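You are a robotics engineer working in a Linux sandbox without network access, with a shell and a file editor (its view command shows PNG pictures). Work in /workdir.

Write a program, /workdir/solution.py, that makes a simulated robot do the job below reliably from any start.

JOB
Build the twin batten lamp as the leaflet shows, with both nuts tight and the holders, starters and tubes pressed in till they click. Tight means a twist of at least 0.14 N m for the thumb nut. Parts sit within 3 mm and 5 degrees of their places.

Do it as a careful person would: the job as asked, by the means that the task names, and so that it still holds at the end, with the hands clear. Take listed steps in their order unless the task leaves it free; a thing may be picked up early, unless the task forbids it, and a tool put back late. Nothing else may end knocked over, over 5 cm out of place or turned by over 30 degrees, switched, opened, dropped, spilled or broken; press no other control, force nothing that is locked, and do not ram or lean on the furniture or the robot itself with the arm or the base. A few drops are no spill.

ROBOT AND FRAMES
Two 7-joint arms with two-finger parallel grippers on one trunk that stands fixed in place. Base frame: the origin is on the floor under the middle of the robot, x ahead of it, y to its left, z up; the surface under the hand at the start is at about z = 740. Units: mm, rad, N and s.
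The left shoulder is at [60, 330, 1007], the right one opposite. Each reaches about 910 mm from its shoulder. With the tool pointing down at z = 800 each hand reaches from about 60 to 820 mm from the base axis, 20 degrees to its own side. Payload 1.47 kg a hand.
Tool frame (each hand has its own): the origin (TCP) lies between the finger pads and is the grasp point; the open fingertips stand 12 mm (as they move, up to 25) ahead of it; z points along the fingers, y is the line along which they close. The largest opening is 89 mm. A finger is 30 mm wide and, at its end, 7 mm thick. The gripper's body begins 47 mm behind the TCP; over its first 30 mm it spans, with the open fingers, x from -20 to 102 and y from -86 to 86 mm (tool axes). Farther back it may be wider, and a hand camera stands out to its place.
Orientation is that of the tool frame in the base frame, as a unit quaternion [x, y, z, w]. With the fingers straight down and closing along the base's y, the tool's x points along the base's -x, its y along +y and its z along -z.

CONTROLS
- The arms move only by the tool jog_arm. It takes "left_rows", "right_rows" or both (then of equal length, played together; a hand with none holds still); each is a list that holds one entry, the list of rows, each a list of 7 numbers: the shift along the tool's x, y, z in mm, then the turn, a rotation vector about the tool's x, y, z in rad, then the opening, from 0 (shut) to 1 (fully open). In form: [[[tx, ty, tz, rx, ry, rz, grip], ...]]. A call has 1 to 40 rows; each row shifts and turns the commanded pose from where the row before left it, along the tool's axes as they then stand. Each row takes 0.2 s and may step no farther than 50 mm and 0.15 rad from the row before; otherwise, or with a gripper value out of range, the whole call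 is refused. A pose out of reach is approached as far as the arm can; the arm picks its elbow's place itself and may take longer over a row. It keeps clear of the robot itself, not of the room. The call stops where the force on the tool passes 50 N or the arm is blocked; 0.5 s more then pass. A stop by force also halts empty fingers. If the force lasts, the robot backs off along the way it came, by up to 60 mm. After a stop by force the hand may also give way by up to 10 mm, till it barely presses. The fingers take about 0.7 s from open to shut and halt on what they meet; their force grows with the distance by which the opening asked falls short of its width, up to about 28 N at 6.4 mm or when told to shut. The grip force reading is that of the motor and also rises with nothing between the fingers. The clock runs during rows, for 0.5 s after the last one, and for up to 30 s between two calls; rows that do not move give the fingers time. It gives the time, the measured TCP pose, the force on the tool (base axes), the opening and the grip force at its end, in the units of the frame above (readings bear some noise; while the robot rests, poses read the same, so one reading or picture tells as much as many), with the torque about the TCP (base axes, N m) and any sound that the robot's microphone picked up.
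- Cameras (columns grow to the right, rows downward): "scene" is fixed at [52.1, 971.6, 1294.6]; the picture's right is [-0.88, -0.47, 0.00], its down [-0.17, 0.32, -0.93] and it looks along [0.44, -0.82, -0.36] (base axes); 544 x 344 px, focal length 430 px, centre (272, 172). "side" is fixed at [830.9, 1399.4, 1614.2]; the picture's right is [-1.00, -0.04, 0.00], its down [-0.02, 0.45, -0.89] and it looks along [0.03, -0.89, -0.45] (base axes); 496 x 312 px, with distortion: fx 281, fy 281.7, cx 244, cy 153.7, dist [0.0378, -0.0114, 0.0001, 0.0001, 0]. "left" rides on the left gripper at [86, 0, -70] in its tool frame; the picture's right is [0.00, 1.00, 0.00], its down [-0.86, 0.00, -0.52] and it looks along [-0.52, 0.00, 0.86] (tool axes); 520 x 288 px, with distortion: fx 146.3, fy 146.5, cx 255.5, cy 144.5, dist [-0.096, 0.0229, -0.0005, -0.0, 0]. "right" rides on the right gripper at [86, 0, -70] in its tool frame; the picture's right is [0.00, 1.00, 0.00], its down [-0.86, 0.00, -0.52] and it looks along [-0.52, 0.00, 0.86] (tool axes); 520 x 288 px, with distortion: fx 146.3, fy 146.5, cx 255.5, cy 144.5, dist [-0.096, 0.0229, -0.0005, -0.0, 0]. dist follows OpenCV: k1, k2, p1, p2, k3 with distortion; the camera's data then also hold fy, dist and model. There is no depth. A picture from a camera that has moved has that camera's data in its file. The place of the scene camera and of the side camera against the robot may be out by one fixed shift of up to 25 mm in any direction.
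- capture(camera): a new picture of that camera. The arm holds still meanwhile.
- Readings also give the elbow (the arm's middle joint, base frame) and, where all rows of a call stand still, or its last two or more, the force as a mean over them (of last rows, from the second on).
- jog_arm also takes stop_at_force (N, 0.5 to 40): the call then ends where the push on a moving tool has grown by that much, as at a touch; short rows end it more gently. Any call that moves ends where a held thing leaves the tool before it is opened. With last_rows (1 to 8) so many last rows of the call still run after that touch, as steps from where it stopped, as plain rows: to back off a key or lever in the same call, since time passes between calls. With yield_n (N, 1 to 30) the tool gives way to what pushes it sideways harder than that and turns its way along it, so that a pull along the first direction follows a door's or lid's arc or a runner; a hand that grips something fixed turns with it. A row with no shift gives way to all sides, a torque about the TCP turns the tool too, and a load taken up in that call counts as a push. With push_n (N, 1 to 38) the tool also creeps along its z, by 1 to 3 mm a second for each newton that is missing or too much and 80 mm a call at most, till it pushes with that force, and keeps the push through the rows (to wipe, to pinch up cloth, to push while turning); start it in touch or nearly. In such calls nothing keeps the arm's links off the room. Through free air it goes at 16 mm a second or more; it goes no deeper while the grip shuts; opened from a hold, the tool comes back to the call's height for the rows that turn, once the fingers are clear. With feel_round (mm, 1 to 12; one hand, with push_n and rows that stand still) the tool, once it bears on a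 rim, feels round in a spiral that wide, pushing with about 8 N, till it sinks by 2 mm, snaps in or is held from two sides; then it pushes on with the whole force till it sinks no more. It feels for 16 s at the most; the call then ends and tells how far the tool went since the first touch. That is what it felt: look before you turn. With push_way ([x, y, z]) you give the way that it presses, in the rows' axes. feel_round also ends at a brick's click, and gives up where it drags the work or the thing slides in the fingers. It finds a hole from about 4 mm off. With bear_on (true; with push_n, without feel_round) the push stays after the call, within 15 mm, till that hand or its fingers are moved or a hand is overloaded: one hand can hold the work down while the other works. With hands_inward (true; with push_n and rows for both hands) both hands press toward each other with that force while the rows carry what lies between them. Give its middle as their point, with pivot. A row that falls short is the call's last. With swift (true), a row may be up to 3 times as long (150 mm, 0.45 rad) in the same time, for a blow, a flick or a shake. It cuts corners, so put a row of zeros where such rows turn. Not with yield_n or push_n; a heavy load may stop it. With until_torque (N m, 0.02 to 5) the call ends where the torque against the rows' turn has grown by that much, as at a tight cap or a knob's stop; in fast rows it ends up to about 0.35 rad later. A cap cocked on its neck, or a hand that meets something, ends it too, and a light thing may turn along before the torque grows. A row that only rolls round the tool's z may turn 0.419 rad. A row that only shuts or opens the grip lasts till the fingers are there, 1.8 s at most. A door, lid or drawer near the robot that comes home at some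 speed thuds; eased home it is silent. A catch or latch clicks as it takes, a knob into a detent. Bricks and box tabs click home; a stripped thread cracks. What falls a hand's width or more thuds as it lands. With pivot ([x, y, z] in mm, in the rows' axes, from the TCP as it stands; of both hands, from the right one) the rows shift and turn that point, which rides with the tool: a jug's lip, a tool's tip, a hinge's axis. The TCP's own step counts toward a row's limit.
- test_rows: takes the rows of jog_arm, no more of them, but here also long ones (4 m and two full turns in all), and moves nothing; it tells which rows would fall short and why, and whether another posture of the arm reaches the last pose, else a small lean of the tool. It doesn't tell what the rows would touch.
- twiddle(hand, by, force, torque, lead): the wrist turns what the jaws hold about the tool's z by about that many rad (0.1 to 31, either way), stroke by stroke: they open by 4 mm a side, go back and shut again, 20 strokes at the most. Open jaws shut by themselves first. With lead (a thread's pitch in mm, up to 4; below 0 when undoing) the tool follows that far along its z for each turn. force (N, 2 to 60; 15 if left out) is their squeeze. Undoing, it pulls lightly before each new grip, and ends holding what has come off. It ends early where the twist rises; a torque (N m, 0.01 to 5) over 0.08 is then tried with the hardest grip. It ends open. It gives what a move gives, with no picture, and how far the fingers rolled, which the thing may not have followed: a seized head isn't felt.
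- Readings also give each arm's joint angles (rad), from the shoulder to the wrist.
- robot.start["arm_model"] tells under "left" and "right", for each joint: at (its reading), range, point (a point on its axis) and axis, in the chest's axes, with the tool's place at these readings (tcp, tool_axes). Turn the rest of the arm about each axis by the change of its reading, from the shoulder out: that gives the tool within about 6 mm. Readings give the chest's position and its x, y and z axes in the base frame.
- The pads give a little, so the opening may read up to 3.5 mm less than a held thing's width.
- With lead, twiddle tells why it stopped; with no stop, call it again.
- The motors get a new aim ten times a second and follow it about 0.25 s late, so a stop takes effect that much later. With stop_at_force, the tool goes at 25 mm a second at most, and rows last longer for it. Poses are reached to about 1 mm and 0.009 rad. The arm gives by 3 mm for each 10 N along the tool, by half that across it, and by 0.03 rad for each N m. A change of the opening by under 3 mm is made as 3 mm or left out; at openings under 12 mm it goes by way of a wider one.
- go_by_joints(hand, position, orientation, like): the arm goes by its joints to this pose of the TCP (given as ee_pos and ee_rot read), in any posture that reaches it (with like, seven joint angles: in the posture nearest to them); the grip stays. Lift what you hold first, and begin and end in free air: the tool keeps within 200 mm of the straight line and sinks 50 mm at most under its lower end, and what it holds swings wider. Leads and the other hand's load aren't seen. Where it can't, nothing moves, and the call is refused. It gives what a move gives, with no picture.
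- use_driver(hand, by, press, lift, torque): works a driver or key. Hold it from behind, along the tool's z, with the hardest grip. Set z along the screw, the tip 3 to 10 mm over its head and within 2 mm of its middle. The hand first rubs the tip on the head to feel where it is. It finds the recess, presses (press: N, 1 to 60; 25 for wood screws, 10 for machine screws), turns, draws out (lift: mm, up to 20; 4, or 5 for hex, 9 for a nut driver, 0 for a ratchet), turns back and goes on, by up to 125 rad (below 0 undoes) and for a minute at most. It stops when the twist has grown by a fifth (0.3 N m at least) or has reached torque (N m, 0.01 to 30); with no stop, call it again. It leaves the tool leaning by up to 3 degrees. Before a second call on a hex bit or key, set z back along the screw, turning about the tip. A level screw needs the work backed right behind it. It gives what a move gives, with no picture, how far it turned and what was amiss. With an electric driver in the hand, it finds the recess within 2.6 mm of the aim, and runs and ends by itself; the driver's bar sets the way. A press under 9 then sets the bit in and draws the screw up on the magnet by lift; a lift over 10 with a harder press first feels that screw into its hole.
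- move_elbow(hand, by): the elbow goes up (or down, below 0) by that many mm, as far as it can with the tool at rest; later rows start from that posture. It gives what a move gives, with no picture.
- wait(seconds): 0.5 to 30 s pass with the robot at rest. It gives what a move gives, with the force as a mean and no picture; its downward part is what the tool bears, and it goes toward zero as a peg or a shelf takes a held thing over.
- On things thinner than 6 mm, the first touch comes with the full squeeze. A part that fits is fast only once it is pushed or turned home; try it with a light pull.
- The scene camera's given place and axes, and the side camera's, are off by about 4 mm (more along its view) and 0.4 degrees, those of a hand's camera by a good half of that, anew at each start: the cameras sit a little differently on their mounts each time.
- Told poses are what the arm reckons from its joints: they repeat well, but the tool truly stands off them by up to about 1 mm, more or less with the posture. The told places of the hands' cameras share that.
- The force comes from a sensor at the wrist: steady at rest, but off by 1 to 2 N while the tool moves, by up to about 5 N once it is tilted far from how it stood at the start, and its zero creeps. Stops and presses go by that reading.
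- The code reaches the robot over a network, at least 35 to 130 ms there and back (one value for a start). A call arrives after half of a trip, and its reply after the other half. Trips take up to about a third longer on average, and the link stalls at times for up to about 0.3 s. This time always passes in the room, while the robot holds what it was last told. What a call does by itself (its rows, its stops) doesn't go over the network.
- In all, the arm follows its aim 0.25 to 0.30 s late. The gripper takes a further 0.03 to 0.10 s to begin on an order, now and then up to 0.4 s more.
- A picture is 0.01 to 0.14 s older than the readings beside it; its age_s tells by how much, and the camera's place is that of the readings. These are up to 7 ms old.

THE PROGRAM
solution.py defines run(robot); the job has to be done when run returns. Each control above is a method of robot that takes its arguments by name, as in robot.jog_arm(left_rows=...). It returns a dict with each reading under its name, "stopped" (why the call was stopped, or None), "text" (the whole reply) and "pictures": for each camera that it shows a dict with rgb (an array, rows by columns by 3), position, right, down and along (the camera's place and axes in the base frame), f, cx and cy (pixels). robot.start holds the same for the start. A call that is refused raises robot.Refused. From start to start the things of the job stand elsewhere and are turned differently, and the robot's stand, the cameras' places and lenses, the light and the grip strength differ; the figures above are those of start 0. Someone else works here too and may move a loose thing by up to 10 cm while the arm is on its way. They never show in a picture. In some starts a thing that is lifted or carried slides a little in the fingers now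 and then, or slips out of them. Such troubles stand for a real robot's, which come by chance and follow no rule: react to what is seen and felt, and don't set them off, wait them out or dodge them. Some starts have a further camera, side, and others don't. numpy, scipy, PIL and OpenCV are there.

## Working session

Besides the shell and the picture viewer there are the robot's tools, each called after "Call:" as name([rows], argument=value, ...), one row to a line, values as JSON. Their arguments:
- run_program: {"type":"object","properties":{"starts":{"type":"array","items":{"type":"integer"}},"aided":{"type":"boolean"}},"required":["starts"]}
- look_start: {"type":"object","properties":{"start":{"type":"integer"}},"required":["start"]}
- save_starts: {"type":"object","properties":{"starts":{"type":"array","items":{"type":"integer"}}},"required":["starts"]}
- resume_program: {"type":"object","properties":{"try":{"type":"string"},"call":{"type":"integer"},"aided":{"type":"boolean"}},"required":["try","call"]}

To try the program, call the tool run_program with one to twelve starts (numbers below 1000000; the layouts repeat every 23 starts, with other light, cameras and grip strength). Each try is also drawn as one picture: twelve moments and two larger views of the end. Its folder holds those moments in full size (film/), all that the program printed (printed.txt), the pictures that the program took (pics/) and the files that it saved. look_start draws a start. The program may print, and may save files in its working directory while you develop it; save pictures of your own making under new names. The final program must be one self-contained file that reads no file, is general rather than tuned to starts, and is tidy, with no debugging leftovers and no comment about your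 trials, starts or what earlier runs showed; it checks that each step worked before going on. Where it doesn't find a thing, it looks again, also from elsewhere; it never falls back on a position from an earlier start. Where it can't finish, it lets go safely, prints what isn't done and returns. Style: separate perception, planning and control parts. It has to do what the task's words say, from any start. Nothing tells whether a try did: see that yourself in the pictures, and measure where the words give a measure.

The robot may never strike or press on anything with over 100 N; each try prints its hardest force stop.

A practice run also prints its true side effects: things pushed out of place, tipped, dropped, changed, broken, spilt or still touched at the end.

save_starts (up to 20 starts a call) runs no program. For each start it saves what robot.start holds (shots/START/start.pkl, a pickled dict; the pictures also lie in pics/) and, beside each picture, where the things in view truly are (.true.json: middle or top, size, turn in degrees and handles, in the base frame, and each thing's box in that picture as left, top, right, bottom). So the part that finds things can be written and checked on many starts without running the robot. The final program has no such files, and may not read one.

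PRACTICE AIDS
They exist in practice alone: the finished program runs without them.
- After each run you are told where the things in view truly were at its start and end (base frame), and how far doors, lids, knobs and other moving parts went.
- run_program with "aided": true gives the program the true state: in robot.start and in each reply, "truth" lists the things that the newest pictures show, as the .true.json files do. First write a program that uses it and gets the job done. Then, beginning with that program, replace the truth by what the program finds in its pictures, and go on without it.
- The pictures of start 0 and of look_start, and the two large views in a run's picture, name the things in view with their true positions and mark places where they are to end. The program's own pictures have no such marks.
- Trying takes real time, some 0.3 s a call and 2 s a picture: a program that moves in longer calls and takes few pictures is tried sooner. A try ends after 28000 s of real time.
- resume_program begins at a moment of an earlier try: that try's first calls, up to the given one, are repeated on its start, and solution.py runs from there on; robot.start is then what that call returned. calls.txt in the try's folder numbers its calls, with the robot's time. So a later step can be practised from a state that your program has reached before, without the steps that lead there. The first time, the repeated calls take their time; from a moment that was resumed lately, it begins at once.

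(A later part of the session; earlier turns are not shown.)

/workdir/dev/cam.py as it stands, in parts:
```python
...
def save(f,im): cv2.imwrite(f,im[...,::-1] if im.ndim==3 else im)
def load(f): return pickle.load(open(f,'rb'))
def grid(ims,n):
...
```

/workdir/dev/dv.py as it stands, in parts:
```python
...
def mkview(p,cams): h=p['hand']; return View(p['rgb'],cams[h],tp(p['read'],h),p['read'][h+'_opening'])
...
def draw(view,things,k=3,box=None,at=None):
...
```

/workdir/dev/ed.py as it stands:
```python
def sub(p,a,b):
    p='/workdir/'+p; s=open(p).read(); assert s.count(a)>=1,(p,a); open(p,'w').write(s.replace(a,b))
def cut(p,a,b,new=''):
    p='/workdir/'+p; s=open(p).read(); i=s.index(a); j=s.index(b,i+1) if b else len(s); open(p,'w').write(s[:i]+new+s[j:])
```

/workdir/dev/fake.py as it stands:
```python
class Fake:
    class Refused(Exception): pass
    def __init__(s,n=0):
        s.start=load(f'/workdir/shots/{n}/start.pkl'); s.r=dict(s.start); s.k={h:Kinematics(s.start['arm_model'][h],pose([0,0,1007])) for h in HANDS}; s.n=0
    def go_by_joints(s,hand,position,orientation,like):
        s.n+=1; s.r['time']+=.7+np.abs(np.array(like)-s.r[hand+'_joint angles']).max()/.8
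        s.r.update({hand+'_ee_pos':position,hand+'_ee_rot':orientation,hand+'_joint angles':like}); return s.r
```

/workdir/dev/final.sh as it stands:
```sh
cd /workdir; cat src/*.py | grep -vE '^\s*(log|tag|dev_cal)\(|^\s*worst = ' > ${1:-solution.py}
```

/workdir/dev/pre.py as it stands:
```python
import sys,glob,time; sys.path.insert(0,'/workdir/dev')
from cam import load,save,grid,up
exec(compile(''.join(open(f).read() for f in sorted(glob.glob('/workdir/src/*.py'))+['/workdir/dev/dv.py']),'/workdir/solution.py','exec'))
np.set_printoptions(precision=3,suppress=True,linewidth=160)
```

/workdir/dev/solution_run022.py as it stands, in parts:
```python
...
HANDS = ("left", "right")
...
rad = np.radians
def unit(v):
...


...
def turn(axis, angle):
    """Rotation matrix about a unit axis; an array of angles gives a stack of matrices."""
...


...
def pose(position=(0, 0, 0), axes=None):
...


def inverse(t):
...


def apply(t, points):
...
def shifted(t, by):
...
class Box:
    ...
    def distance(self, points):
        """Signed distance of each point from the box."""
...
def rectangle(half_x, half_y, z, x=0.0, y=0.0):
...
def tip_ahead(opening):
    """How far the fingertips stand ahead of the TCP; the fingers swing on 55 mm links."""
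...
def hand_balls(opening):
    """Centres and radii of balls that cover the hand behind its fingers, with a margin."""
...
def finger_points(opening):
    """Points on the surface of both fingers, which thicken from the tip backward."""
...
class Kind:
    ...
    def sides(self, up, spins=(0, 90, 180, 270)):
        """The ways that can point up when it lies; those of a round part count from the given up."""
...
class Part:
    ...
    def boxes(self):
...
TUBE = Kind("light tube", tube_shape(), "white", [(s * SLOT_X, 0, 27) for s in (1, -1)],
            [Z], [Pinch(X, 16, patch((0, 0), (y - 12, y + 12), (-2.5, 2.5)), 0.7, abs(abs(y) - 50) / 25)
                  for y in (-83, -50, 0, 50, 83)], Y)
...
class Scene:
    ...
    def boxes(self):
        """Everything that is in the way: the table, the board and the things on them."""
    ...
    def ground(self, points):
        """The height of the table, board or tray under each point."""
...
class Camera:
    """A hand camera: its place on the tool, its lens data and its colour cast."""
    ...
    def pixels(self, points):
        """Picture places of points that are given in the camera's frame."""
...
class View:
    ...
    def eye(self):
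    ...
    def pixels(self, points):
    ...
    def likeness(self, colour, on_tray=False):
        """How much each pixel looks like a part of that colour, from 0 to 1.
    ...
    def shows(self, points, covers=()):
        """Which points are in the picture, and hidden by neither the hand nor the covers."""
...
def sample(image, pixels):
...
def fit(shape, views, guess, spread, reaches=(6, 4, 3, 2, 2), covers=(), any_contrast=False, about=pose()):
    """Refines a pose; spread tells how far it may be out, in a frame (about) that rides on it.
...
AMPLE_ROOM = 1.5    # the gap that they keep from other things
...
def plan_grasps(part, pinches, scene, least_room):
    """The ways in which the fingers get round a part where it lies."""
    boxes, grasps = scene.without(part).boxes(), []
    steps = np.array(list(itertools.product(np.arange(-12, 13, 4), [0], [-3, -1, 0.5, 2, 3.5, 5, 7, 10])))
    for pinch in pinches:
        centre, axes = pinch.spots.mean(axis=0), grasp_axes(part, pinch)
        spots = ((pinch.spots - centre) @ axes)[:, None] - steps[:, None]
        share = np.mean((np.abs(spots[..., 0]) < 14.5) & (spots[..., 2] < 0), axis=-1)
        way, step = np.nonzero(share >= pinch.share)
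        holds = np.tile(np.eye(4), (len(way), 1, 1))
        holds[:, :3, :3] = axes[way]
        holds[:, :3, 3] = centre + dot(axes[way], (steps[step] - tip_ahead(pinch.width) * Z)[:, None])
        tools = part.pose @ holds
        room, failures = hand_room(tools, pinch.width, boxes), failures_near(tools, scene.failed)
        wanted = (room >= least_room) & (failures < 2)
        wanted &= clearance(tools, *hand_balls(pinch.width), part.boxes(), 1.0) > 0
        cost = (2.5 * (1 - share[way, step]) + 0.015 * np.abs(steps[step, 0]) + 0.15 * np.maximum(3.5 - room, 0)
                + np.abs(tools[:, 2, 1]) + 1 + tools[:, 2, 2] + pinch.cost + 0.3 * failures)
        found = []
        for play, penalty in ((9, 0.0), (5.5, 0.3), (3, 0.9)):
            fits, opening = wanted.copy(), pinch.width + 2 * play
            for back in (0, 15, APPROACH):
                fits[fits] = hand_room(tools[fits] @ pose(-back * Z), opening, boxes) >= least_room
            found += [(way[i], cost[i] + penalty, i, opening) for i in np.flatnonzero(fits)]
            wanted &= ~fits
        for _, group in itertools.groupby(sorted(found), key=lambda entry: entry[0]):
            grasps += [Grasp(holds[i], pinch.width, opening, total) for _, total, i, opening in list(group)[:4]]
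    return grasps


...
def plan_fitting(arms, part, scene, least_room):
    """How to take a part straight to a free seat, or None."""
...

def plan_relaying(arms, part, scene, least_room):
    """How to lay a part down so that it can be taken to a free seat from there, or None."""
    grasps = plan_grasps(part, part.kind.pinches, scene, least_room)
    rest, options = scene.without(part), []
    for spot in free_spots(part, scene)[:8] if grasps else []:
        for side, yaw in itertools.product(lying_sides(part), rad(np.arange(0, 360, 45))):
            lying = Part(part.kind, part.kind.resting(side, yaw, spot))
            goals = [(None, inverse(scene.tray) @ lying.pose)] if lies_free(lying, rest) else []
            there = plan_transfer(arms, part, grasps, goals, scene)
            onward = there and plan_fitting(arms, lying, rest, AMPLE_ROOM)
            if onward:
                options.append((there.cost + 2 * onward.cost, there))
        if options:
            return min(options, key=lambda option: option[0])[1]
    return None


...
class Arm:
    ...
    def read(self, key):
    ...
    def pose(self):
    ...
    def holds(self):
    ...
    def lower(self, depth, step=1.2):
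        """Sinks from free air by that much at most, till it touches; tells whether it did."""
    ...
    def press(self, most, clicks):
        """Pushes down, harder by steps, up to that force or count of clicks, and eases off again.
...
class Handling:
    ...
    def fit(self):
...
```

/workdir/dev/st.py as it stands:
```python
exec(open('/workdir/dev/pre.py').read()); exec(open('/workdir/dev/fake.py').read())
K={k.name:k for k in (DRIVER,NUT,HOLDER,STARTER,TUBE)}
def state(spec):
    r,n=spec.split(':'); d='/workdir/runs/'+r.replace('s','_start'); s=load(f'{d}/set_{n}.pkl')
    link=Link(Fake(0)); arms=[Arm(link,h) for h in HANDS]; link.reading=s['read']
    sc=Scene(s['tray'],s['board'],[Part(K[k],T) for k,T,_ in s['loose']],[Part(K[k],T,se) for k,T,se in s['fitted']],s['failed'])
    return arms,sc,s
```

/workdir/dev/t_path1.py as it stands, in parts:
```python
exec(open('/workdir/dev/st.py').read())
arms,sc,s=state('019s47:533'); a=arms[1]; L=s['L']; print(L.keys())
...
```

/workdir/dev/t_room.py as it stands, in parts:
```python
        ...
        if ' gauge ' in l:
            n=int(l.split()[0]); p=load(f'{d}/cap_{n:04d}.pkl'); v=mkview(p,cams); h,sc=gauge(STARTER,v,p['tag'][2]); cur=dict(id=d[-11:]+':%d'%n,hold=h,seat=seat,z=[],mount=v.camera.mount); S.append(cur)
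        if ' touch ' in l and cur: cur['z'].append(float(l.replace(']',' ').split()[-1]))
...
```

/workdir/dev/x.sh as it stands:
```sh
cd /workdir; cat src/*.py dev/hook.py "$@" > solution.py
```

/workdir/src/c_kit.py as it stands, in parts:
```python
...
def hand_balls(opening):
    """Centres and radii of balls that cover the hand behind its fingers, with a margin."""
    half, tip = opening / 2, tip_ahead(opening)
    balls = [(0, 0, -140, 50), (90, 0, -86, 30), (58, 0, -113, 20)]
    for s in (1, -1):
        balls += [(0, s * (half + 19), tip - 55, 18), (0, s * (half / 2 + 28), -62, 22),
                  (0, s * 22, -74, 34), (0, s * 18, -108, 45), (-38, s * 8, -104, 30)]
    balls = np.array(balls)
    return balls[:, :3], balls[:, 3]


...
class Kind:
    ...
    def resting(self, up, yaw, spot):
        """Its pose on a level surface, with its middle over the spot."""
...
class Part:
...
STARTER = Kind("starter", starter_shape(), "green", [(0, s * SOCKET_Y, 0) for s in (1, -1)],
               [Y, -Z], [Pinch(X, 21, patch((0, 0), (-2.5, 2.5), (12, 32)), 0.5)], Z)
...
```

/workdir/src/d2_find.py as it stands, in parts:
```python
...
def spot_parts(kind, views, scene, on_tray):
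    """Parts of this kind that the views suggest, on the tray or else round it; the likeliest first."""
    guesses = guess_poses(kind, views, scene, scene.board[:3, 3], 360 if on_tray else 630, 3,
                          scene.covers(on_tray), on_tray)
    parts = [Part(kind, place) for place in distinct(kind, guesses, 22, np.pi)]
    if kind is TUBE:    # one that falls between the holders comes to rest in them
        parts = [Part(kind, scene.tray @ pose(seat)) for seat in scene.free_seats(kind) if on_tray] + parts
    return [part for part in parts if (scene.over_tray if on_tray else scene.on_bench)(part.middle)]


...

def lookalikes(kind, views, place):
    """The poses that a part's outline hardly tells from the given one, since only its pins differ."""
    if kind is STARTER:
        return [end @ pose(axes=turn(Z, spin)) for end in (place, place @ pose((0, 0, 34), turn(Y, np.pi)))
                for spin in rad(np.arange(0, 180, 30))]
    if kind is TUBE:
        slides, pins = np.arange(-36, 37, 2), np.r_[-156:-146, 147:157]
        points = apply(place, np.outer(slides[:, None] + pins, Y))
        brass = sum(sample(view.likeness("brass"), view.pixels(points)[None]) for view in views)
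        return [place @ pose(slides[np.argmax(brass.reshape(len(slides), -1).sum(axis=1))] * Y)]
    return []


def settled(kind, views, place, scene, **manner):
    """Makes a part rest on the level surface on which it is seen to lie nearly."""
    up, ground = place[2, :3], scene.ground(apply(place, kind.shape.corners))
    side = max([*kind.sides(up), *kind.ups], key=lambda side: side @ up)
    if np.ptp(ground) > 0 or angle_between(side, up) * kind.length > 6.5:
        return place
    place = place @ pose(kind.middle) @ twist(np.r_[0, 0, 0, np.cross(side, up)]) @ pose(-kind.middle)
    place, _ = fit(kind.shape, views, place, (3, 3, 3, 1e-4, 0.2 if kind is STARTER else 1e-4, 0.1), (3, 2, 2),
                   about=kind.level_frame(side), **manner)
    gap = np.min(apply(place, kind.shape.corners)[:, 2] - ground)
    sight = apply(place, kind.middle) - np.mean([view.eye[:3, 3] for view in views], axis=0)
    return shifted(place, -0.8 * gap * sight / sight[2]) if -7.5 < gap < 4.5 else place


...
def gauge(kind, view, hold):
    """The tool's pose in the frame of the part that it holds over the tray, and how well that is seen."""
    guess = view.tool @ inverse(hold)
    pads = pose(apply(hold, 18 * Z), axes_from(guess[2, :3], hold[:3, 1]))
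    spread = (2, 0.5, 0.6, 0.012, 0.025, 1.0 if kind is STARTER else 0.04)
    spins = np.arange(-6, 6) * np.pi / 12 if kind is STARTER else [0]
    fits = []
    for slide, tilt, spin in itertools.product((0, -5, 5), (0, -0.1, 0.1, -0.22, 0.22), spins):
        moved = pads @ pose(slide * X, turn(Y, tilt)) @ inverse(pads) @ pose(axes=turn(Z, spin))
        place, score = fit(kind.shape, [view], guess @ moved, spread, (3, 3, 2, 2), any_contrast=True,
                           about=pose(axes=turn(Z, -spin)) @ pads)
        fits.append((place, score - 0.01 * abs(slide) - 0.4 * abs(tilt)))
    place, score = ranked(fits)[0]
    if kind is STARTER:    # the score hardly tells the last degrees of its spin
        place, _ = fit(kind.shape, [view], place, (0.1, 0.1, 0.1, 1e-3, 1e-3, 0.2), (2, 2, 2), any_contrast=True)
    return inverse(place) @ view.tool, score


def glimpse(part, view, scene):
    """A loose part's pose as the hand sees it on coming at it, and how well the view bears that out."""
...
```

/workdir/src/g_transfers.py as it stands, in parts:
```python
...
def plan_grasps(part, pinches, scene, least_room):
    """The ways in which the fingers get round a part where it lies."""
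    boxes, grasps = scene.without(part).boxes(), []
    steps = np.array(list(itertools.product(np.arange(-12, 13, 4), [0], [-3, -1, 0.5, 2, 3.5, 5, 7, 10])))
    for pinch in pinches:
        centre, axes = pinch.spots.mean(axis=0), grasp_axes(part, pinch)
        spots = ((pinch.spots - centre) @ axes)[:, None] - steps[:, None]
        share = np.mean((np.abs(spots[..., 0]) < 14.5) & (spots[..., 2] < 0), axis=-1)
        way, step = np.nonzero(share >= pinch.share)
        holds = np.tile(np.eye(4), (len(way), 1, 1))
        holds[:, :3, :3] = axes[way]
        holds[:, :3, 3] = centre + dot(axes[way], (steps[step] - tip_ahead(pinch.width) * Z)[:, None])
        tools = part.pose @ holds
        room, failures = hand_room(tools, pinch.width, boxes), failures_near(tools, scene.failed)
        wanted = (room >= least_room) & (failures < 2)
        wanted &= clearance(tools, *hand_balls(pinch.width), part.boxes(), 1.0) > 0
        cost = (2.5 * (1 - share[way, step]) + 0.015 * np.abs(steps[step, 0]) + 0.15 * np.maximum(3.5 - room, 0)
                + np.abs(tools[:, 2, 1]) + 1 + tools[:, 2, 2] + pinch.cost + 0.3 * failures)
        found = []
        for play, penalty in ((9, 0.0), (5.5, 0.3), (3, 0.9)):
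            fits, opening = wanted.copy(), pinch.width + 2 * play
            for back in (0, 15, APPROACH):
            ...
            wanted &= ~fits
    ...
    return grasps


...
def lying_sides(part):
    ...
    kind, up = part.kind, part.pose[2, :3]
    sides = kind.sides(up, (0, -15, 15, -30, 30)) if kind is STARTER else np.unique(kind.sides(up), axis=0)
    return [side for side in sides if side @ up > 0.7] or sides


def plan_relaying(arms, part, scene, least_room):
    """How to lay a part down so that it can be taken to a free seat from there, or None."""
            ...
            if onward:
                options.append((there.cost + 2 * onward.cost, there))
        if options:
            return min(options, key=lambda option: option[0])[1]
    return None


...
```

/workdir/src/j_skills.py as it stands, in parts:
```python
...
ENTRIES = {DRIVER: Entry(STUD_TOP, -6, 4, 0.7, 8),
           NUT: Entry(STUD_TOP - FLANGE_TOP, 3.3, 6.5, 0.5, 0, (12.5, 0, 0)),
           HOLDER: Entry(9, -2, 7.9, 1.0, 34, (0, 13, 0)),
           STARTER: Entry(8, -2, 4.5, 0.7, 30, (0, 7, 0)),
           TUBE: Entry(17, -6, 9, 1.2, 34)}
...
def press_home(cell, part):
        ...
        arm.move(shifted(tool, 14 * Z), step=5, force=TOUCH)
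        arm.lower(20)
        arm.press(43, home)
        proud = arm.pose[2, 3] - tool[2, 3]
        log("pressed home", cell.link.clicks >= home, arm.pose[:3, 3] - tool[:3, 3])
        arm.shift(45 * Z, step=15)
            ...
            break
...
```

```bash
cd /workdir && cat > /tmp/q.py <<'E'
exec(open('/workdir/dev/st.py').read())
for spec,n,at in (('023s84:405',403,(553.7,-137.7,794.3)),('023s107:412',410,(550.8,-139.8,795.0)),('023s107:449',447,(554.9,-145.6,789.9))):
    arms,sc,s=state(spec); d='/workdir/runs/'+spec.split(':')[0].replace('s','_start')
    p=load(f'{d}/cap_{n:04d}.pkl'); c,T=load(d+'/cal_left.pkl'); off=sc.tray[:3,3]-T[:3,3]
    tool=pose(np.array(at)+off,Rotation.from_quat(p['read']['left_ee_rot']).as_matrix())
    fp=finger_points(31.7); hb,hr=hand_balls(31.7); out=[]
    for b in sc.boxes():
        g=b.distance(apply(tool,fp)); out.append((g.min(),'finger',fp[g.argmin()],inverse(b.back)[:3,3],b.half))
        g=b.distance(apply(tool,hb))-hr; out.append((g.min(),'ball',hb[g.argmin()],inverse(b.back)[:3,3],b.half))
    print(spec,'tip',tip_ahead(31.7).round(1),'z row',tool[2,:3])
    for o in sorted(out,key=lambda o:o[0])[:4]: print('   ',round(o[0],1),o[1],*(x.round(0) for x in o[2:]))
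E
OMP_NUM_THREADS=1 python3 /tmp/q.py
```

```text
023s84:405 tip 24.6 z row [-0.664 -0.132 -0.736]
    4.1 finger [ 15. -16.  25.] [ 571. -147.  764.] [10. 10. 17.]
    4.2 finger [15. 23. 21.] [545.  60. 736.] [ 12. 180.  28.]
    5.1 finger [ 9. 28. 17.] [545.  60. 738.] [ 64. 172.  30.]
    6.0 ball [  0.  22. -74.] [507. -93. 798.] [4. 7. 8.]
023s107:412 tip 24.6 z row [-0.667 -0.128 -0.734]
    3.3 finger [15. 23. 21.] [545.  59. 736.] [ 12. 180.  28.]
    5.1 finger [15. 16. 25.] [ 571. -148.  765.] [10. 10. 17.]
    6.1 finger [ 9. 28. 17.] [545.  59. 738.] [ 64. 172.  30.]
    6.6 ball [  0.  22. -74.] [507. -94. 799.] [4. 7. 8.]
023s107:449 tip 24.6 z row [-0.669 -0.004 -0.743]
    3.6 finger [-4. 16. 25.] [ 571. -148.  765.] [10. 10. 17.]
    4.9 finger [  9. -25.  21.] [ 573. -221.  737.] [18. 45. 29.]
    5.2 finger [15. 23. 17.] [545.  59. 736.] [ 12. 180.  28.]
    6.8 ball [  0.  22. -74.] [507. -94. 799.] [4. 7. 8.]
```

View /tmp/a.png

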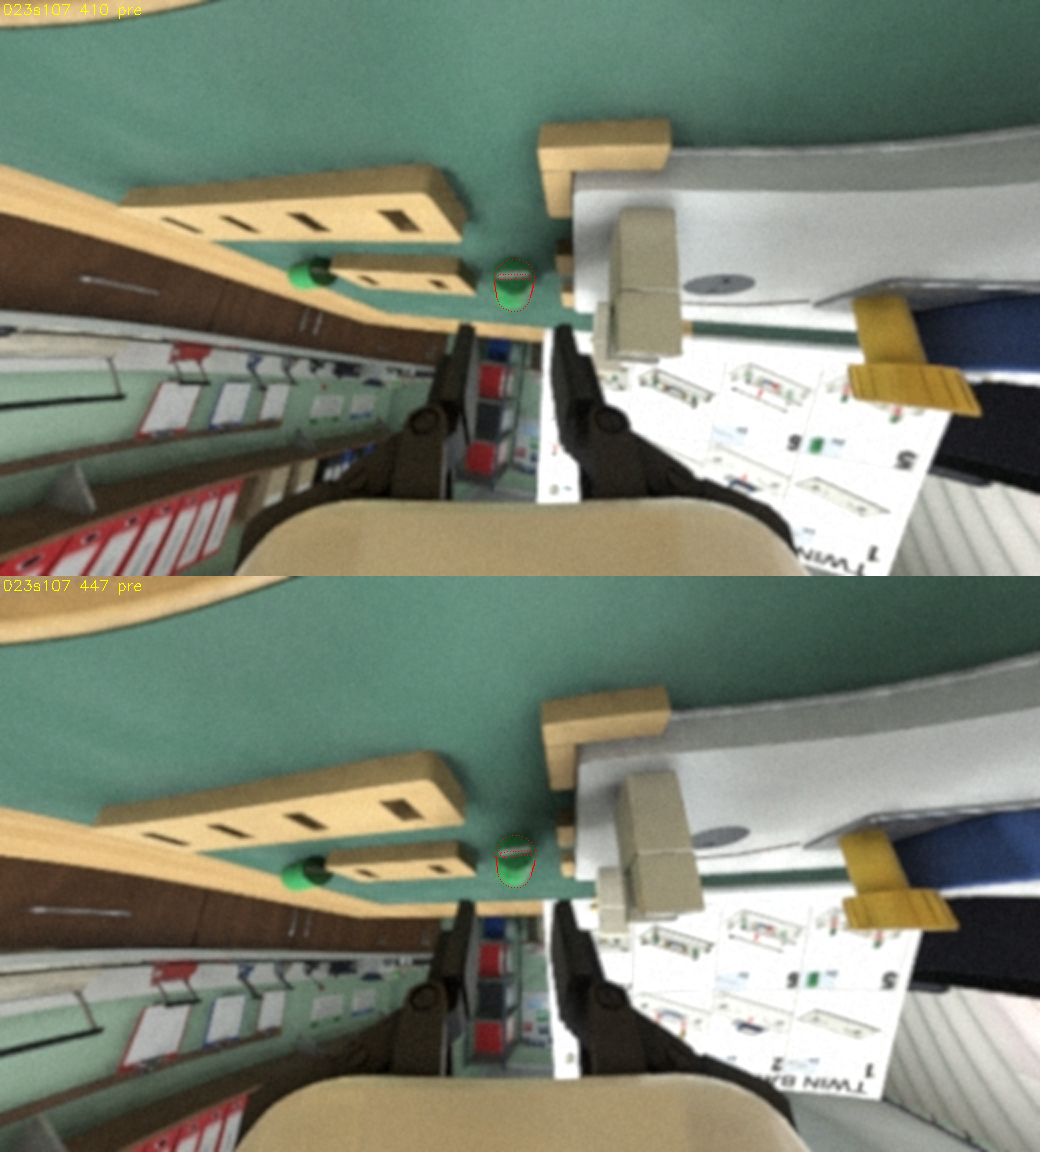

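```bash
cd /workdir && cat >> /tmp/q.py <<'E'
    print(apply(inverse(tool)@sc.tray,rectangle(12,7,38,-46,-153)).round(0).tolist())
E
OMP_NUM_THREADS=1 python3 /tmp/q.py | grep '^\[\['; grep -h "blocked" runs/01[6-9]_start*/log.txt runs/02*_start*/log.txt | wc -l;  grep -B2 "blocked" runs/01[89]_start*/log.txt runs/02*_start*/log.txt | grep -v "pre \|^--" | cut -c6-130 | head -30
```

```text
[[28.0, 40.0, -48.0], [46.0, 35.0, -63.0], [45.0, 21.0, -60.0], [27.0, 26.0, -45.0]]
[[27.0, 41.0, -46.0], [44.0, 36.0, -61.0], [43.0, 22.0, -58.0], [26.0, 27.0, -43.0]]
[[30.0, 48.0, -49.0], [48.0, 43.0, -65.0], [46.0, 29.0, -63.0], [28.0, 34.0, -47.0]]
9
018_start39/log.txt-276 t683 == tube holder left (-46.0, 153.0, 0) 24 42 [542.63 -25.82 758.85]
018_start39/log.txt:280 t691 blocked [1.09 0.66 0.2 ]
021_start76/log.txt-279 t708 == tube holder left (46.0, 153.0, 0) 24 42 [ 496.29 -163.3   760.56]
021_start76/log.txt:283 t719 blocked [ 0.58 -0.58 -1.46]
023_start107/log.txt-406 t938 == starter left (0, 112.0, 0) 21 32 [ 575.09 -148.61  764.74]
023_start107/log.txt:411 t953 blocked [ -0.8    0.77 -10.62]
023_start107/log.txt-444 t1011 == starter left (0, 112.0, 0) 21 32 [ 574.81 -148.54  764.75]
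023_start107/log.txt:448 t1027 blocked [-1.34 -0.21 -2.83]
023_start84/log.txt-399 t926 == starter left (0, 112.0, 0) 21 32 [ 574.65 -147.92  764.36]
023_start84/log.txt:404 t942 blocked [-1.63  0.75 -8.97]
```

```bash
cd /workdir && python3 - <<'E'
exec(open('/workdir/dev/ed.py').read())
s=open('/workdir/src/c_kit.py').read()
if '(28, s * 22, -66, 26)' not in s:
    sub('src/c_kit.py',"""        balls += [(0, s * (half + 19), tip - 55, 18), (0, s * (half / 2 + 28), -62, 22),
""","""        balls += [(0, s * (half + 19), tip - 55, 18), (0, s * (half / 2 + 28), -62, 22), (28, s * 22, -66, 26),
""")
E
cat > /tmp/q2.py <<'E'
exec(open('/workdir/dev/st.py').read())
from multiprocessing import Pool
def desc(T):
    up=T[2,:3]; return 'spin %.0f yaw %.0f'%((np.degrees(np.arctan2(up[0],up[1]))+90)%180-90, np.degrees(np.arctan2(T[1,2],T[0,2])))
for r,ns in (('81',(425,442,458,474,492,528)),('92',(499,519,536,554,571,635,655,672))):
    print(r,[desc(load(f'/workdir/runs/023_start{r}/cap_{n:04d}.pkl')['tag'][2]) for n in ns])
arms,sc,s=state('023s81:500'); sc.loose=[p for p in sc.loose if p.kind is not STARTER]; sc.failed=[]
def f(a):
    spot,yaw=a; out=''
    for sp in range(-60,61,15):
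        p=Part(STARTER,STARTER.resting(np.array([np.sin(rad(sp)),np.cos(rad(sp)),0]),rad(yaw-90),np.array(spot)))
        t=plan_fitting(arms,p,sc,AMPLE_ROOM); out+=' %4.1f'%t.cost if t else '   - '
    return f'{spot} {yaw:4d} '+out
print('\n'.join(Pool(8).map(f,[(spot,yaw) for spot in ((355,-41,740),(585,-280+600,754)) for yaw in (0,90,180,-90)])))
E
OMP_NUM_THREADS=1 timeout 550 python3 /tmp/q2.py
```

```text
81 ['spin -17 yaw 17', 'spin -30 yaw 135', 'spin -31 yaw 135', 'spin -30 yaw 135', 'spin -30 yaw 135', 'spin -31 yaw 135']
92 ['spin 12 yaw -47', 'spin -13 yaw -134', 'spin 8 yaw -134', 'spin 30 yaw -45', 'spin 55 yaw -44', 'spin -7 yaw 146', 'spin -21 yaw -134', 'spin -39 yaw -134']
(355, -41, 740)    0   2.4  2.3   -    -    -    -    -   2.2   - 
(355, -41, 740)   90   2.4  1.9   -    -   2.3   -    -   1.7   - 
(355, -41, 740)  180   2.4  2.1   -    -   2.3   -    -   1.9   - 
(355, -41, 740)  -90   2.4  2.1   -    -   2.3   -    -   1.9   - 
(585, 320, 754)    0   2.5   -    -    -    -    -    -    -    - 
(585, 320, 754)   90   2.4   -    -    -   2.3   -    -   4.4  2.6
(585, 320, 754)  180   2.5   -    -    -   2.3   -    -   5.5   - 
(585, 320, 754)  -90   2.4  5.5   -    -   2.3   -    -   5.4   - 
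```

```bash
cd /workdir && python3 - <<'E'
exec(open('/workdir/dev/ed.py').read())
sub('src/g_transfers.py',"""    sides = kind.sides(up, (0, -15, 15, -30, 30)) if kind is STARTER else np.unique(kind.sides(up), axis=0)
    return [side for side in sides if side @ up > 0.7] or sides

""","""    sides = [Y, -Y, *kind.sides(up, (0, -15, 15, -30, 30))] if kind is STARTER else np.unique(kind.sides(up), axis=0)
    return [side for side in sides if side @ up > 0.7] or sides


def forgiving(arms, part, scene):
    \"\"\"Whether a part can still be fitted if it comes to lie a little rolled, which only a starter minds.\"\"\"
    rolled = [Part(STARTER, part.pose @ pose(axes=turn(Z, spin))) for spin in rad([-7, 7]) if part.kind is STARTER]
    return all(plan_fitting(arms, other, scene, AMPLE_ROOM) for other in rolled)

""")
sub('src/g_transfers.py',"""                options.append((there.cost + 2 * onward.cost, there))
        if options:
            return min(options, key=lambda option: option[0])[1]
""","""                options.append((there.cost + 2 * onward.cost, there, lying))
        if options:
            options.sort(key=lambda option: option[0])
            return next((there for _, there, lying in options if forgiving(arms, lying, rest)), options[0][1])
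""")
sub('src/j_skills.py',"""        arm.lower(20)
        arm.press(43, home)
""","""        arm.lower(20)
        if arm.pose[2, 3] - tool[2, 3] < ENTRIES[part.kind].highest + 2:    # or else it bears on the rim
            arm.press(43, home)
""")
E
cat > /tmp/q3.py <<'E'
exec(open('/workdir/dev/st.py').read())
from multiprocessing import Pool
def desc(T):
    up=T[2,:3]; return 'spin %.0f yaw %.0f'%((np.degrees(np.arctan2(up[0],up[1]))+90)%180-90, np.degrees(np.arctan2(T[1,2],T[0,2])))
arms,sc,s=state('023s81:500'); sc.loose=[p for p in sc.loose if p.kind is not STARTER]; sc.failed=[]
def f(sp):
    p=Part(STARTER,STARTER.resting(np.array([np.sin(rad(sp)),np.cos(rad(sp)),0]),rad(-73),np.array((621,-288,754)))); t0=time.time()
    t=plan_relaying(arms,p,sc,AMPLE_ROOM); T=sc.tray@t.goal
    return f'{sp} -> {desc(T)} {T[:3,3].round()} cost {t.cost:.1f} {forgiving(arms,Part(STARTER,T),sc)} {time.time()-t0:.0f}s'
print('\n'.join(Pool(4).map(f,[-40,-30,-17,-8,0,12,22,70])))
E
nproc; OMP_NUM_THREADS=1 timeout 550 python3 /tmp/q3.py
cat > dev/t_tube.py <<'E'
exec(open('/workdir/dev/pre.py').read())
from multiprocessing import Pool
def one(d):
    cams={}; out=[]
    for h in HANDS:
        c,T=load(f'{d}/cal_{h}.pkl'); cams[h]=Camera.__new__(Camera); cams[h].__dict__.update(c)
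    for f in sorted(glob.glob(d+'/cap_*.pkl'))[-70:]:
        p=load(f); t=p['tag']
        if not isinstance(t,tuple) or t[:2]!=('hover','light tube'): continue
        v=mkview(p,cams)
        if v.opening>30: continue
        h,sc=gauge(TUBE,v,t[2]); T=v.tool@inverse(h); L=lookalikes(TUBE,[v],T)[0]
        tr=[x for x in p['truth'] or [] if x['name']=='light tube']
        e=np.nan
        if tr: e=apply(inverse(T),min((x['centre'] for x in tr),key=lambda c:np.linalg.norm(c-T[:3,3])))[1]
        out.append([d[14:],f[-8:-4],sc,(t[2]@inverse(h))[1,3],(inverse(T)@L)[1,3],e])
    return out
R=sum(Pool(4).map(one,sorted(sum((glob.glob('/workdir/runs/'+a) for a in sys.argv[1:]),[]))),[])
A=np.array([r[2:] for r in R]); print(len(A),'score slide brass truth: mean',np.nanmean(A,0),'sd',np.nanstd(A,0))
for r,a in zip(R,A):
    if np.nanmax(np.abs(a[1:]))>=2.5: print(r[0],r[1],a.round(2))
E
OMP_NUM_THREADS=1 timeout 400 python3 dev/t_tube.py '01[6-9]_start*' '02[013]_start*' | cut -c1-130 | head -30
```

```text
2
-40 -> spin -40 yaw 90 [355. -54. 751.] cost 0.0 True 93s
-30 -> spin -30 yaw 135 [364. -50. 751.] cost 0.2 True 88s
-17 -> spin -32 yaw 90 [355. -54. 751.] cost 0.5 True 83s
-8 -> spin 0 yaw 135 [364. -50. 751.] cost 0.3 True 83s
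0 -> spin 0 yaw 135 [364. -50. 751.] cost 0.2 True 81s
12 -> spin 0 yaw 135 [364. -50. 751.] cost 0.4 True 82s
22 -> spin 37 yaw 90 [355. -54. 751.] cost 0.3 True 79s
70 -> spin 40 yaw 45 [346. -50. 751.] cost 0.8 True 74s
124 score slide brass truth: mean [  0.708   0.203 -12.565  -0.205] sd [ 0.102  0.874 22.364  1.393]
016_start10 0524 [  0.59  -0.61 -36.    -1.82]
016_start10 0559 [ 0.69  1.06 20.   -0.79]
016_start12 0915 [  0.7   -0.   -36.    -2.16]
016_start12 0954 [  0.62  -0.23 -36.    -0.63]
016_start14 0466 [  0.62   0.02 -36.     0.32]
016_start14 0494 [  0.67  -0.37 -36.     1.33]
016_start4 0800 [ 0.72  0.45 -4.   -3.86]
016_start4 0828 [  0.73  -0.03 -36.    -1.35]
016_start5 0615 [ 0.68  0.22 36.    0.17]
016_start6 0493 [ 0.86  0.   -8.   -0.27]
016_start6 0523 [  0.73   0.01 -36.     1.32]
016_start9 0499 [  0.57   0.   -36.     0.2 ]
018_start27 0789 [ 0.65 -0.01 36.   -0.04]
018_start27 0819 [  0.65   0.01 -36.     1.12]
018_start29 0766 [  0.75  -0.05 -36.    -0.31]
018_start29 0796 [  0.67  -1.88 -36.     2.67]
018_start39 0599 [  0.59   1.33 -36.    -3.38]
018_start39 0650 [ 0.74 -0.08 20.    0.6 ]
019_start46 0556 [  0.45  -0.01 -36.      nan]
019_start47 0966 [  0.74   0.   -36.      nan]
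019_start48 0587 [  0.67  -0.02 -36.      nan]
019_start49 0541 [  0.78   0.36 -26.      nan]
019_start49 0569 [  0.7    0.27 -36.      nan]
019_start50 0515 [  0.75   0.34 -36.      nan]
019_start50 0543 [  0.62  -0.   -36.      nan]
019_start52 0466 [  0.61   0.   -36.      nan]
019_start52 0496 [  0.89  -0.01 -36.      nan]
019_start53 0507 [  0.68  -0.03 -36.      nan]
019_start53 0535 [ 0.74  0.81 32.     nan]
```

```bash
cd /workdir && OMP_NUM_THREADS=1 python3 dev/caps.py "023s99:577,580 016s4:800" 1.4 0 1 2>&1 | tail -3 || true; ls -la /tmp/a.png; head -20 dev/caps.py | cut -c1-200
```

```text
    ims=[]; k=int(sys.argv[2]); box=int(sys.argv[3]); cols=int(sys.argv[4])
              ~~~^^^^^^^^^^^^^
ValueError: invalid literal for int() with base 10: '1.4'
-rw-r--r-- 1 agent agent 1396099 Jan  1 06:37 /tmp/a.png
# usage: caps.py run n1,n2,.. [k] [box] [cols]
exec(open('/workdir/dev/pre.py').read())
K={k.name:k for k in (DRIVER,NUT,HOLDER,STARTER,TUBE)}
ims=[]; k=int(sys.argv[2]); box=int(sys.argv[3]); cols=int(sys.argv[4])
for spec in sys.argv[1].split():
  r,ns=spec.split(':'); d=glob.glob('/workdir/runs/'+r.replace('s','_start'))[0]; cams={}
  for h in HANDS:
    c,T=load(f'{d}/cal_{h}.pkl'); cams[h]=Camera.__new__(Camera); cams[h].__dict__.update(c)
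  have=sorted(int(f.split('_')[-1][:-4]) for f in glob.glob(d+'/cap_*.pkl'))
  for n in ns.split(','):
    n=min(have,key=lambda m:abs(m-int(n))); p=load(f'{d}/cap_{n:04d}.pkl'); v=mkview(p,cams); t=p['tag']; th=[]
    if isinstance(t,tuple): th=[(K[t[1]].shape,t[2] if t[0] in('pre','check') else v.tool@inverse(t[2]),t[0]!='pre')]
    im=draw(v,th,k=k,box=box or None,at=(257,168)); cv2.putText(im,'%s %d %s'%(r,n,t[0] if th else t),(2,14),0,.5,(255,255,0),1); ims.append(im)
save('/tmp/a.png',grid(ims,cols))
```

```bash
cd /workdir && cat > /tmp/q4.py <<'E'
exec(open('/workdir/dev/pre.py').read())
ims=[]
for d,n in (('023_start99',577),('016_start4',800),('018_start39',599),('018_start29',796)):
    d='/workdir/runs/'+d; cams={}
    for h in HANDS:
        c,T=load(f'{d}/cal_{h}.pkl'); cams[h]=Camera.__new__(Camera); cams[h].__dict__.update(c)
    p=load(f'{d}/cap_{n:04d}.pkl'); v=mkview(p,cams)
    ims+=[draw(v,[(TUBE.shape,v.tool@inverse(p['tag'][2]),True)],k=3)[:720,630:900]]
save('/tmp/a.png',grid(ims,4))
E
OMP_NUM_THREADS=1 python3 /tmp/q4.py
```

```text
(no output)
```

View /tmp/a.png

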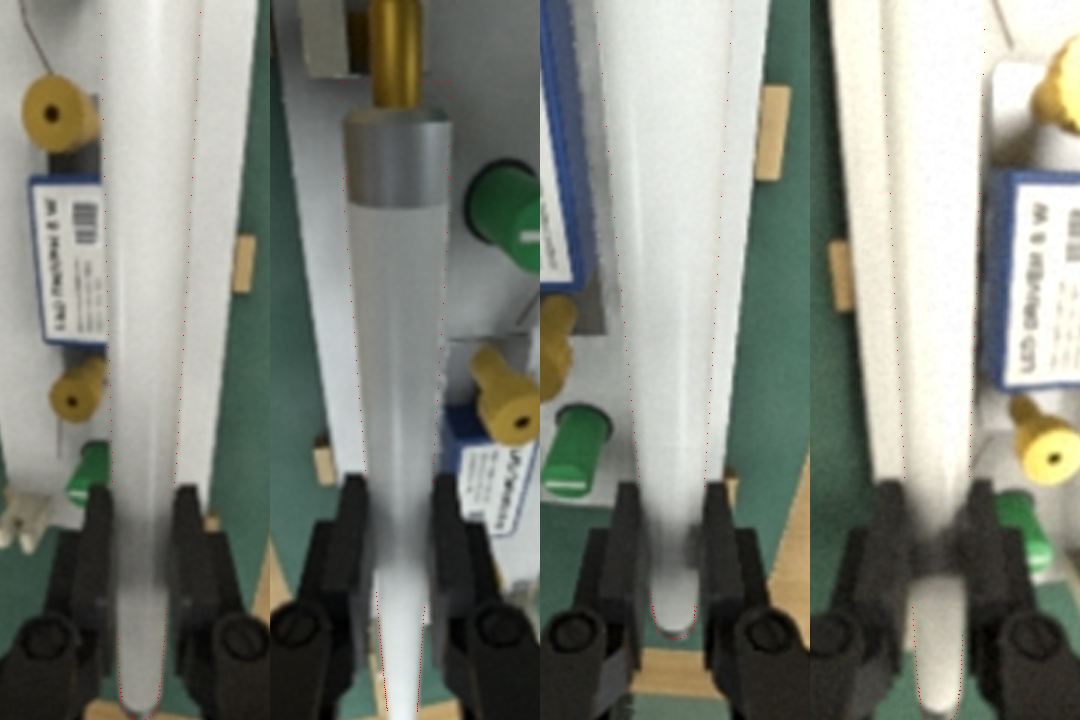

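```bash
cd /workdir && python3 - <<'E'
exec(open('/workdir/dev/ed.py').read())
cut('src/d2_find.py',"""    if kind is TUBE:
        slides, pins""","def settled","""    return [by_pins(views, place)] if kind is TUBE else []


""")
sub('src/d2_find.py',"def lookalikes(",'''def by_pins(views, place):
    """Slides a tube to where its caps give way to brass pins, if the views show that from the side."""
    slides, ends = np.arange(-36, 37), np.outer((1, -1), np.arange(135.5, 155)).ravel()
    points, agreement = apply(place, np.outer(slides[:, None] + ends, Y)), 3.0 * (slides == 0)
    for view in views:
        seen = view.shows(points) & (np.abs(unit(points - view.eye[:3, 3]) @ place[:3, 1]) < 0.85)
        brass = sample(view.likeness("brass"), view.pixels(points).reshape(len(slides), -1, 2))
        agreement += np.sum(seen.reshape(brass.shape) * np.where(np.abs(ends) > 145, 2 * brass - 1, -brass), axis=1)
    return place @ pose(slides[np.argmax(agreement - 0.1 * np.abs(slides))] * Y)


def lookalikes(''')
sub('src/d2_find.py',"""    fits = []
    for slide, tilt, spin in itertools.product((0, -5, 5), (0,""","""    slides = [0] if kind is TUBE else (0, -5, 5)
    fits = []
    for slide, tilt, spin in itertools.product(slides, (0,""")
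sub('src/d2_find.py',"""(2, 2, 2), any_contrast=True)
    return inverse""","""(2, 2, 2), any_contrast=True)
    if kind is TUBE:
        place, _ = fit(kind.shape, [view], by_pins([view], place), (0.1, 1, 0.1, 1e-3, 1e-3, 1e-3), (4, 3, 2),
                       any_contrast=True)
    return inverse""")
sub('src/g_transfers.py',"""    rolled = [Part(STARTER, part.pose @ pose(axes=turn(Z, spin))) for spin in rad([-7, 7]) if part.kind is STARTER]
    return all(plan_fitting(arms, other, scene, AMPLE_ROOM) for other in rolled)""","""    rolled = [Part(STARTER, part.pose @ pose(axes=turn(Z, spin))) for spin in rad([-7, 7]) if part.kind is STARTER]
    return all(plan_fitting(arms, other, scene, AMPLE_ROOM + 0.7) for other in rolled)""")
sub('src/g_transfers.py',"""+ pinch.cost + 0.3 * failures)
""","""+ pinch.cost + 0.3 * failures)
        if part.kind is TUBE:    # the camera should be over its nearer end
            cost += 0.6 * (holds[:, 1, 0] * centre[1] < 0)
""")
sub('dev/t_tube.py',"(inverse(T)@L)[1,3],e])","(inverse(T)@L)[1,3],e,h[1,0]*h[1,3]>0])")
sub('dev/t_tube.py',"for r,a in zip","for k in (0,1): print(k,(A[:,4]==k).sum(),np.nanmean(A[A[:,4]==k],0),np.nanstd(A[A[:,4]==k],0))\nfor r,a in zip")
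E
sed -i 's/Pool(4)/Pool(2)/' dev/t_tube.py /tmp/q3.py; OMP_NUM_THREADS=1 timeout 300 python3 dev/t_tube.py '01[6-9]_start*' '02[013]_start*' | cut -c1-130 | head -24; sed -i 's/\[-40,-30,-17,-8,0,12,22,70\]/[-30,-17,8,22]/' /tmp/q3.py; OMP_NUM_THREADS=1 timeout 250 python3 /tmp/q3.py
```

```text
124 score slide brass truth: mean [ 0.708  0.076  0.    -0.071  0.484] sd [0.102 0.708 0.    1.238 0.5  ]
0 64 [ 0.693  0.05   0.    -0.249  0.   ] [0.119 0.522 0.    1.575 0.   ]
1 60 [0.725 0.105 0.    0.171 1.   ] [0.077 0.863 0.    0.372 0.   ]
016_start4 0800 [ 0.72 -3.4   0.   -0.01  1.  ]
018_start29 0796 [ 0.67 -2.19  0.    2.98  0.  ]
018_start39 0599 [ 0.59  1.54  0.   -3.59  0.  ]
-30 -> spin -30 yaw 135 [364. -50. 751.] cost 0.2 True 44s
-17 -> spin -32 yaw 90 [355. -54. 751.] cost 0.5 True 41s
8 -> spin 0 yaw 135 [364. -50. 751.] cost 0.3 True 40s
22 -> spin 37 yaw 90 [355. -54. 751.] cost 0.3 True 40s
```

```bash
cd /workdir && cat > /tmp/q5.py <<'E'
exec(open('/workdir/dev/st.py').read())
arms,sc,s=state('023s81:500'); sc.loose=[p for p in sc.loose if p.kind is not STARTER]; print(len(sc.failed)); sc.failed=[]
print('ground',sc.ground(np.array([355,-41,0])),[(p.kind.name,p.seat) for p in sc.fitted if p.kind is STARTER])
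for n in (442,474):
    T=load(f'/workdir/runs/023_start81/cap_{n:04d}.pkl')['tag'][2]; print(apply(T,STARTER.middle),T[2,:3])
    for dz in (0,0.3,0.6,1.0):
        p=Part(STARTER,shifted(T,dz*Z)); t=plan_fitting(arms,p,sc,AMPLE_ROOM)
        print('  ',dz,t and (round(t.cost,2),t.arm.name,t.grasp.opening,round(t.grasp.cost,2),(p.pose@t.grasp.hold)[2,:3]))
E
OMP_NUM_THREADS=1 python3 /tmp/q5.py
```

```text
0
ground 740.4382676033396 [('starter', (0, 112.0, 0))]
[351.981 -39.122 750.515] [-0.503  0.864  0.   ]
   0 None
   0.3 (np.float64(1.9), 'right', 39, np.float64(1.45), array([-0.669, -0.   , -0.743]))
   0.6 (np.float64(1.86), 'right', 39, np.float64(1.4), array([-0.669, -0.   , -0.743]))
   1.0 (np.float64(1.8), 'right', 39, np.float64(1.34), array([-0.669, -0.   , -0.743]))
[353.595 -38.248 750.587] [-0.506  0.862  0.   ]
   0 None
   0.3 (np.float64(1.89), 'right', 39, np.float64(1.43), array([-0.669, -0.   , -0.743]))
   0.6 (np.float64(1.84), 'right', 39, np.float64(1.39), array([-0.669, -0.   , -0.743]))
   1.0 (np.float64(1.78), 'right', 39, np.float64(1.33), array([-0.669, -0.   , -0.743]))
```

```bash
cd /workdir && python3 - <<'E'
exec(open('/workdir/dev/ed.py').read())
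sub('src/g_transfers.py',"rad([-7, 7])","rad([0, -7, 7])")
sub('src/g_transfers.py',"if it comes to lie a little rolled, which","if it comes to lie a little low or rolled, which")
E
OMP_NUM_THREADS=1 timeout 300 python3 /tmp/q3.py; sh dev/final.sh /tmp/clean.py; awk 'length>120' /tmp/clean.py; sh dev/x.sh; wc -l solution.py
```

```text
-30 -> spin -30 yaw 135 [364. -50. 751.] cost 0.2 True 47s
-17 -> spin -32 yaw 90 [355. -54. 751.] cost 0.5 True 43s
8 -> spin 0 yaw 135 [364. -50. 751.] cost 0.3 True 42s
22 -> spin 37 yaw 90 [355. -54. 751.] cost 0.3 True 43s
2090 solution.py
```

```bash
cd /workdir && cat > /tmp/q6.py <<'E'
exec(open('/workdir/dev/st.py').read())
src=open('/workdir/src/g_transfers.py').read()
arms,sc,s=state('023s81:500'); sc.loose=[p for p in sc.loose if p.kind is not STARTER]; sc.failed=[]
Ts=[load(f'/workdir/runs/023_start81/cap_{n:04d}.pkl')['tag'][2] for n in (442,458,474,492)]
Ts+=[STARTER.resting(np.array([np.sin(rad(sp)),np.cos(rad(sp)),0]),rad(45),np.array((355,-41,740.2))) for sp in range(-90,90,10)]
for k in (4,8,16,99):
    exec(src.replace('[:4]]','[:%d]]'%k)); t0=time.time(); out=''
    for T in Ts:
        t=plan_fitting(arms,Part(STARTER,T),sc,AMPLE_ROOM); out+=' %3.1f'%t.cost if t else '  - '
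    print('%2d'%k,out,round(time.time()-t0))
E
OMP_NUM_THREADS=1 timeout 500 python3 /tmp/q6.py
```

```text
 4   -   -   -   -   -  2.9 1.7 2.3 2.1 1.8 3.7  -  3.7 2.3 3.8  -  3.7 1.7 1.7 3.8  -   -  16
 8  2.0 2.0 2.0 2.1  -  2.9 1.7 2.3 2.1 1.8 2.0 2.7 2.6 1.9 2.8 2.7 2.0 1.7 1.7 2.2 2.8  -  17
16  2.0 2.0 2.0 2.1  -  2.9 1.7 2.3 2.1 1.8 2.0 2.7 2.6 1.9 2.8 2.7 2.0 1.7 1.7 2.2 2.8  -  17
99  2.0 2.0 2.0 2.1  -  2.9 1.7 2.3 2.1 1.8 2.0 2.7 2.6 1.9 2.8 2.7 2.0 1.7 1.7 2.2 2.8  -  17
```

```bash
cd /workdir && python3 - <<'E'
exec(open('/workdir/dev/ed.py').read())
cut('src/g_transfers.py',"def forgiving","def plan_relaying")
sub('src/g_transfers.py',"[Y, -Y, *kind.sides(up, (0, -15, 15, -30, 30))]","kind.sides(up, (0, -15, 15, -30, 30))")
sub('src/g_transfers.py',"""                options.append((there.cost + 2 * onward.cost, there, lying))
        if options:
            options.sort(key=lambda option: option[0])
            return next((there for _, there, lying in options if forgiving(arms, lying, rest)), options[0][1])
""","""                options.append((there.cost + 2 * onward.cost, there))
        if options:
            return min(options, key=lambda option: option[0])[1]
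""")
sub('src/g_transfers.py',"list(group)[:4]]","list(group)[:10]]")
E
sh dev/final.sh /tmp/clean.py; awk 'length>120' /tmp/clean.py; diff dev/solution_run022.py /tmp/clean.py | cut -c1-125; sh dev/x.sh
```

```text
307c307
<         balls += [(0, s * (half + 19), tip - 55, 18), (0, s * (half / 2 + 28), -62, 22),
---
>         balls += [(0, s * (half + 19), tip - 55, 18), (0, s * (half / 2 + 28), -62, 22), (28, s * 22, -66, 26),
803a804,814
> def by_pins(views, place):
>     """Slides a tube to where its caps give way to brass pins, if the views show that from the side."""
>     slides, ends = np.arange(-36, 37), np.outer((1, -1), np.arange(135.5, 155)).ravel()
>     points, agreement = apply(place, np.outer(slides[:, None] + ends, Y)), 3.0 * (slides == 0)
>     for view in views:
>         seen = view.shows(points) & (np.abs(unit(points - view.eye[:3, 3]) @ place[:3, 1]) < 0.85)
>         brass = sample(view.likeness("brass"), view.pixels(points).reshape(len(slides), -1, 2))
>         agreement += np.sum(seen.reshape(brass.shape) * np.where(np.abs(ends) > 145, 2 * brass - 1, -brass), axis=1)
>     return place @ pose(slides[np.argmax(agreement - 0.1 * np.abs(slides))] * Y)
> 
> 
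809,814c820
<     if kind is TUBE:
<         slides, pins = np.arange(-36, 37, 2), np.r_[-156:-146, 147:157]
<         points = apply(place, np.outer(slides[:, None] + pins, Y))
<         brass = sum(sample(view.likeness("brass"), view.pixels(points)[None]) for view in views)
<         return [place @ pose(slides[np.argmax(brass.reshape(len(slides), -1).sum(axis=1))] * Y)]
<     return []
---
>     return [by_pins(views, place)] if kind is TUBE else []
864a871
>     slides = [0] if kind is TUBE else (0, -5, 5)
866c873
<     for slide, tilt, spin in itertools.product((0, -5, 5), (0, -0.1, 0.1, -0.22, 0.22), spins):
---
>     for slide, tilt, spin in itertools.product(slides, (0, -0.1, 0.1, -0.22, 0.22), spins):
871a879,883
>     if kind is STARTER:    # the score hardly tells the last degrees of its spin
>         place, _ = fit(kind.shape, [view], place, (0.1, 0.1, 0.1, 1e-3, 1e-3, 0.2), (2, 2, 2), any_contrast=True)
>     if kind is TUBE:
>         place, _ = fit(kind.shape, [view], by_pins([view], place), (0.1, 1, 0.1, 1e-3, 1e-3, 1e-3), (4, 3, 2),
>                        any_contrast=True)
1165a1178,1179
>         if part.kind is TUBE:    # the camera should be over its nearer end
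>             cost += 0.6 * (holds[:, 1, 0] * centre[1] < 0)
1174c1188
<             grasps += [Grasp(holds[i], pinch.width, opening, total) for _, total, i, opening in list(group)[:4]]
---
>             grasps += [Grasp(holds[i], pinch.width, opening, total) for _, total, i, opening in list(group)[:10]]
1874c1888,1889
<         arm.press(43, home)
---
>         if arm.pose[2, 3] - tool[2, 3] < ENTRIES[part.kind].highest + 2:    # or else it bears on the rim
>             arm.press(43, home)
```

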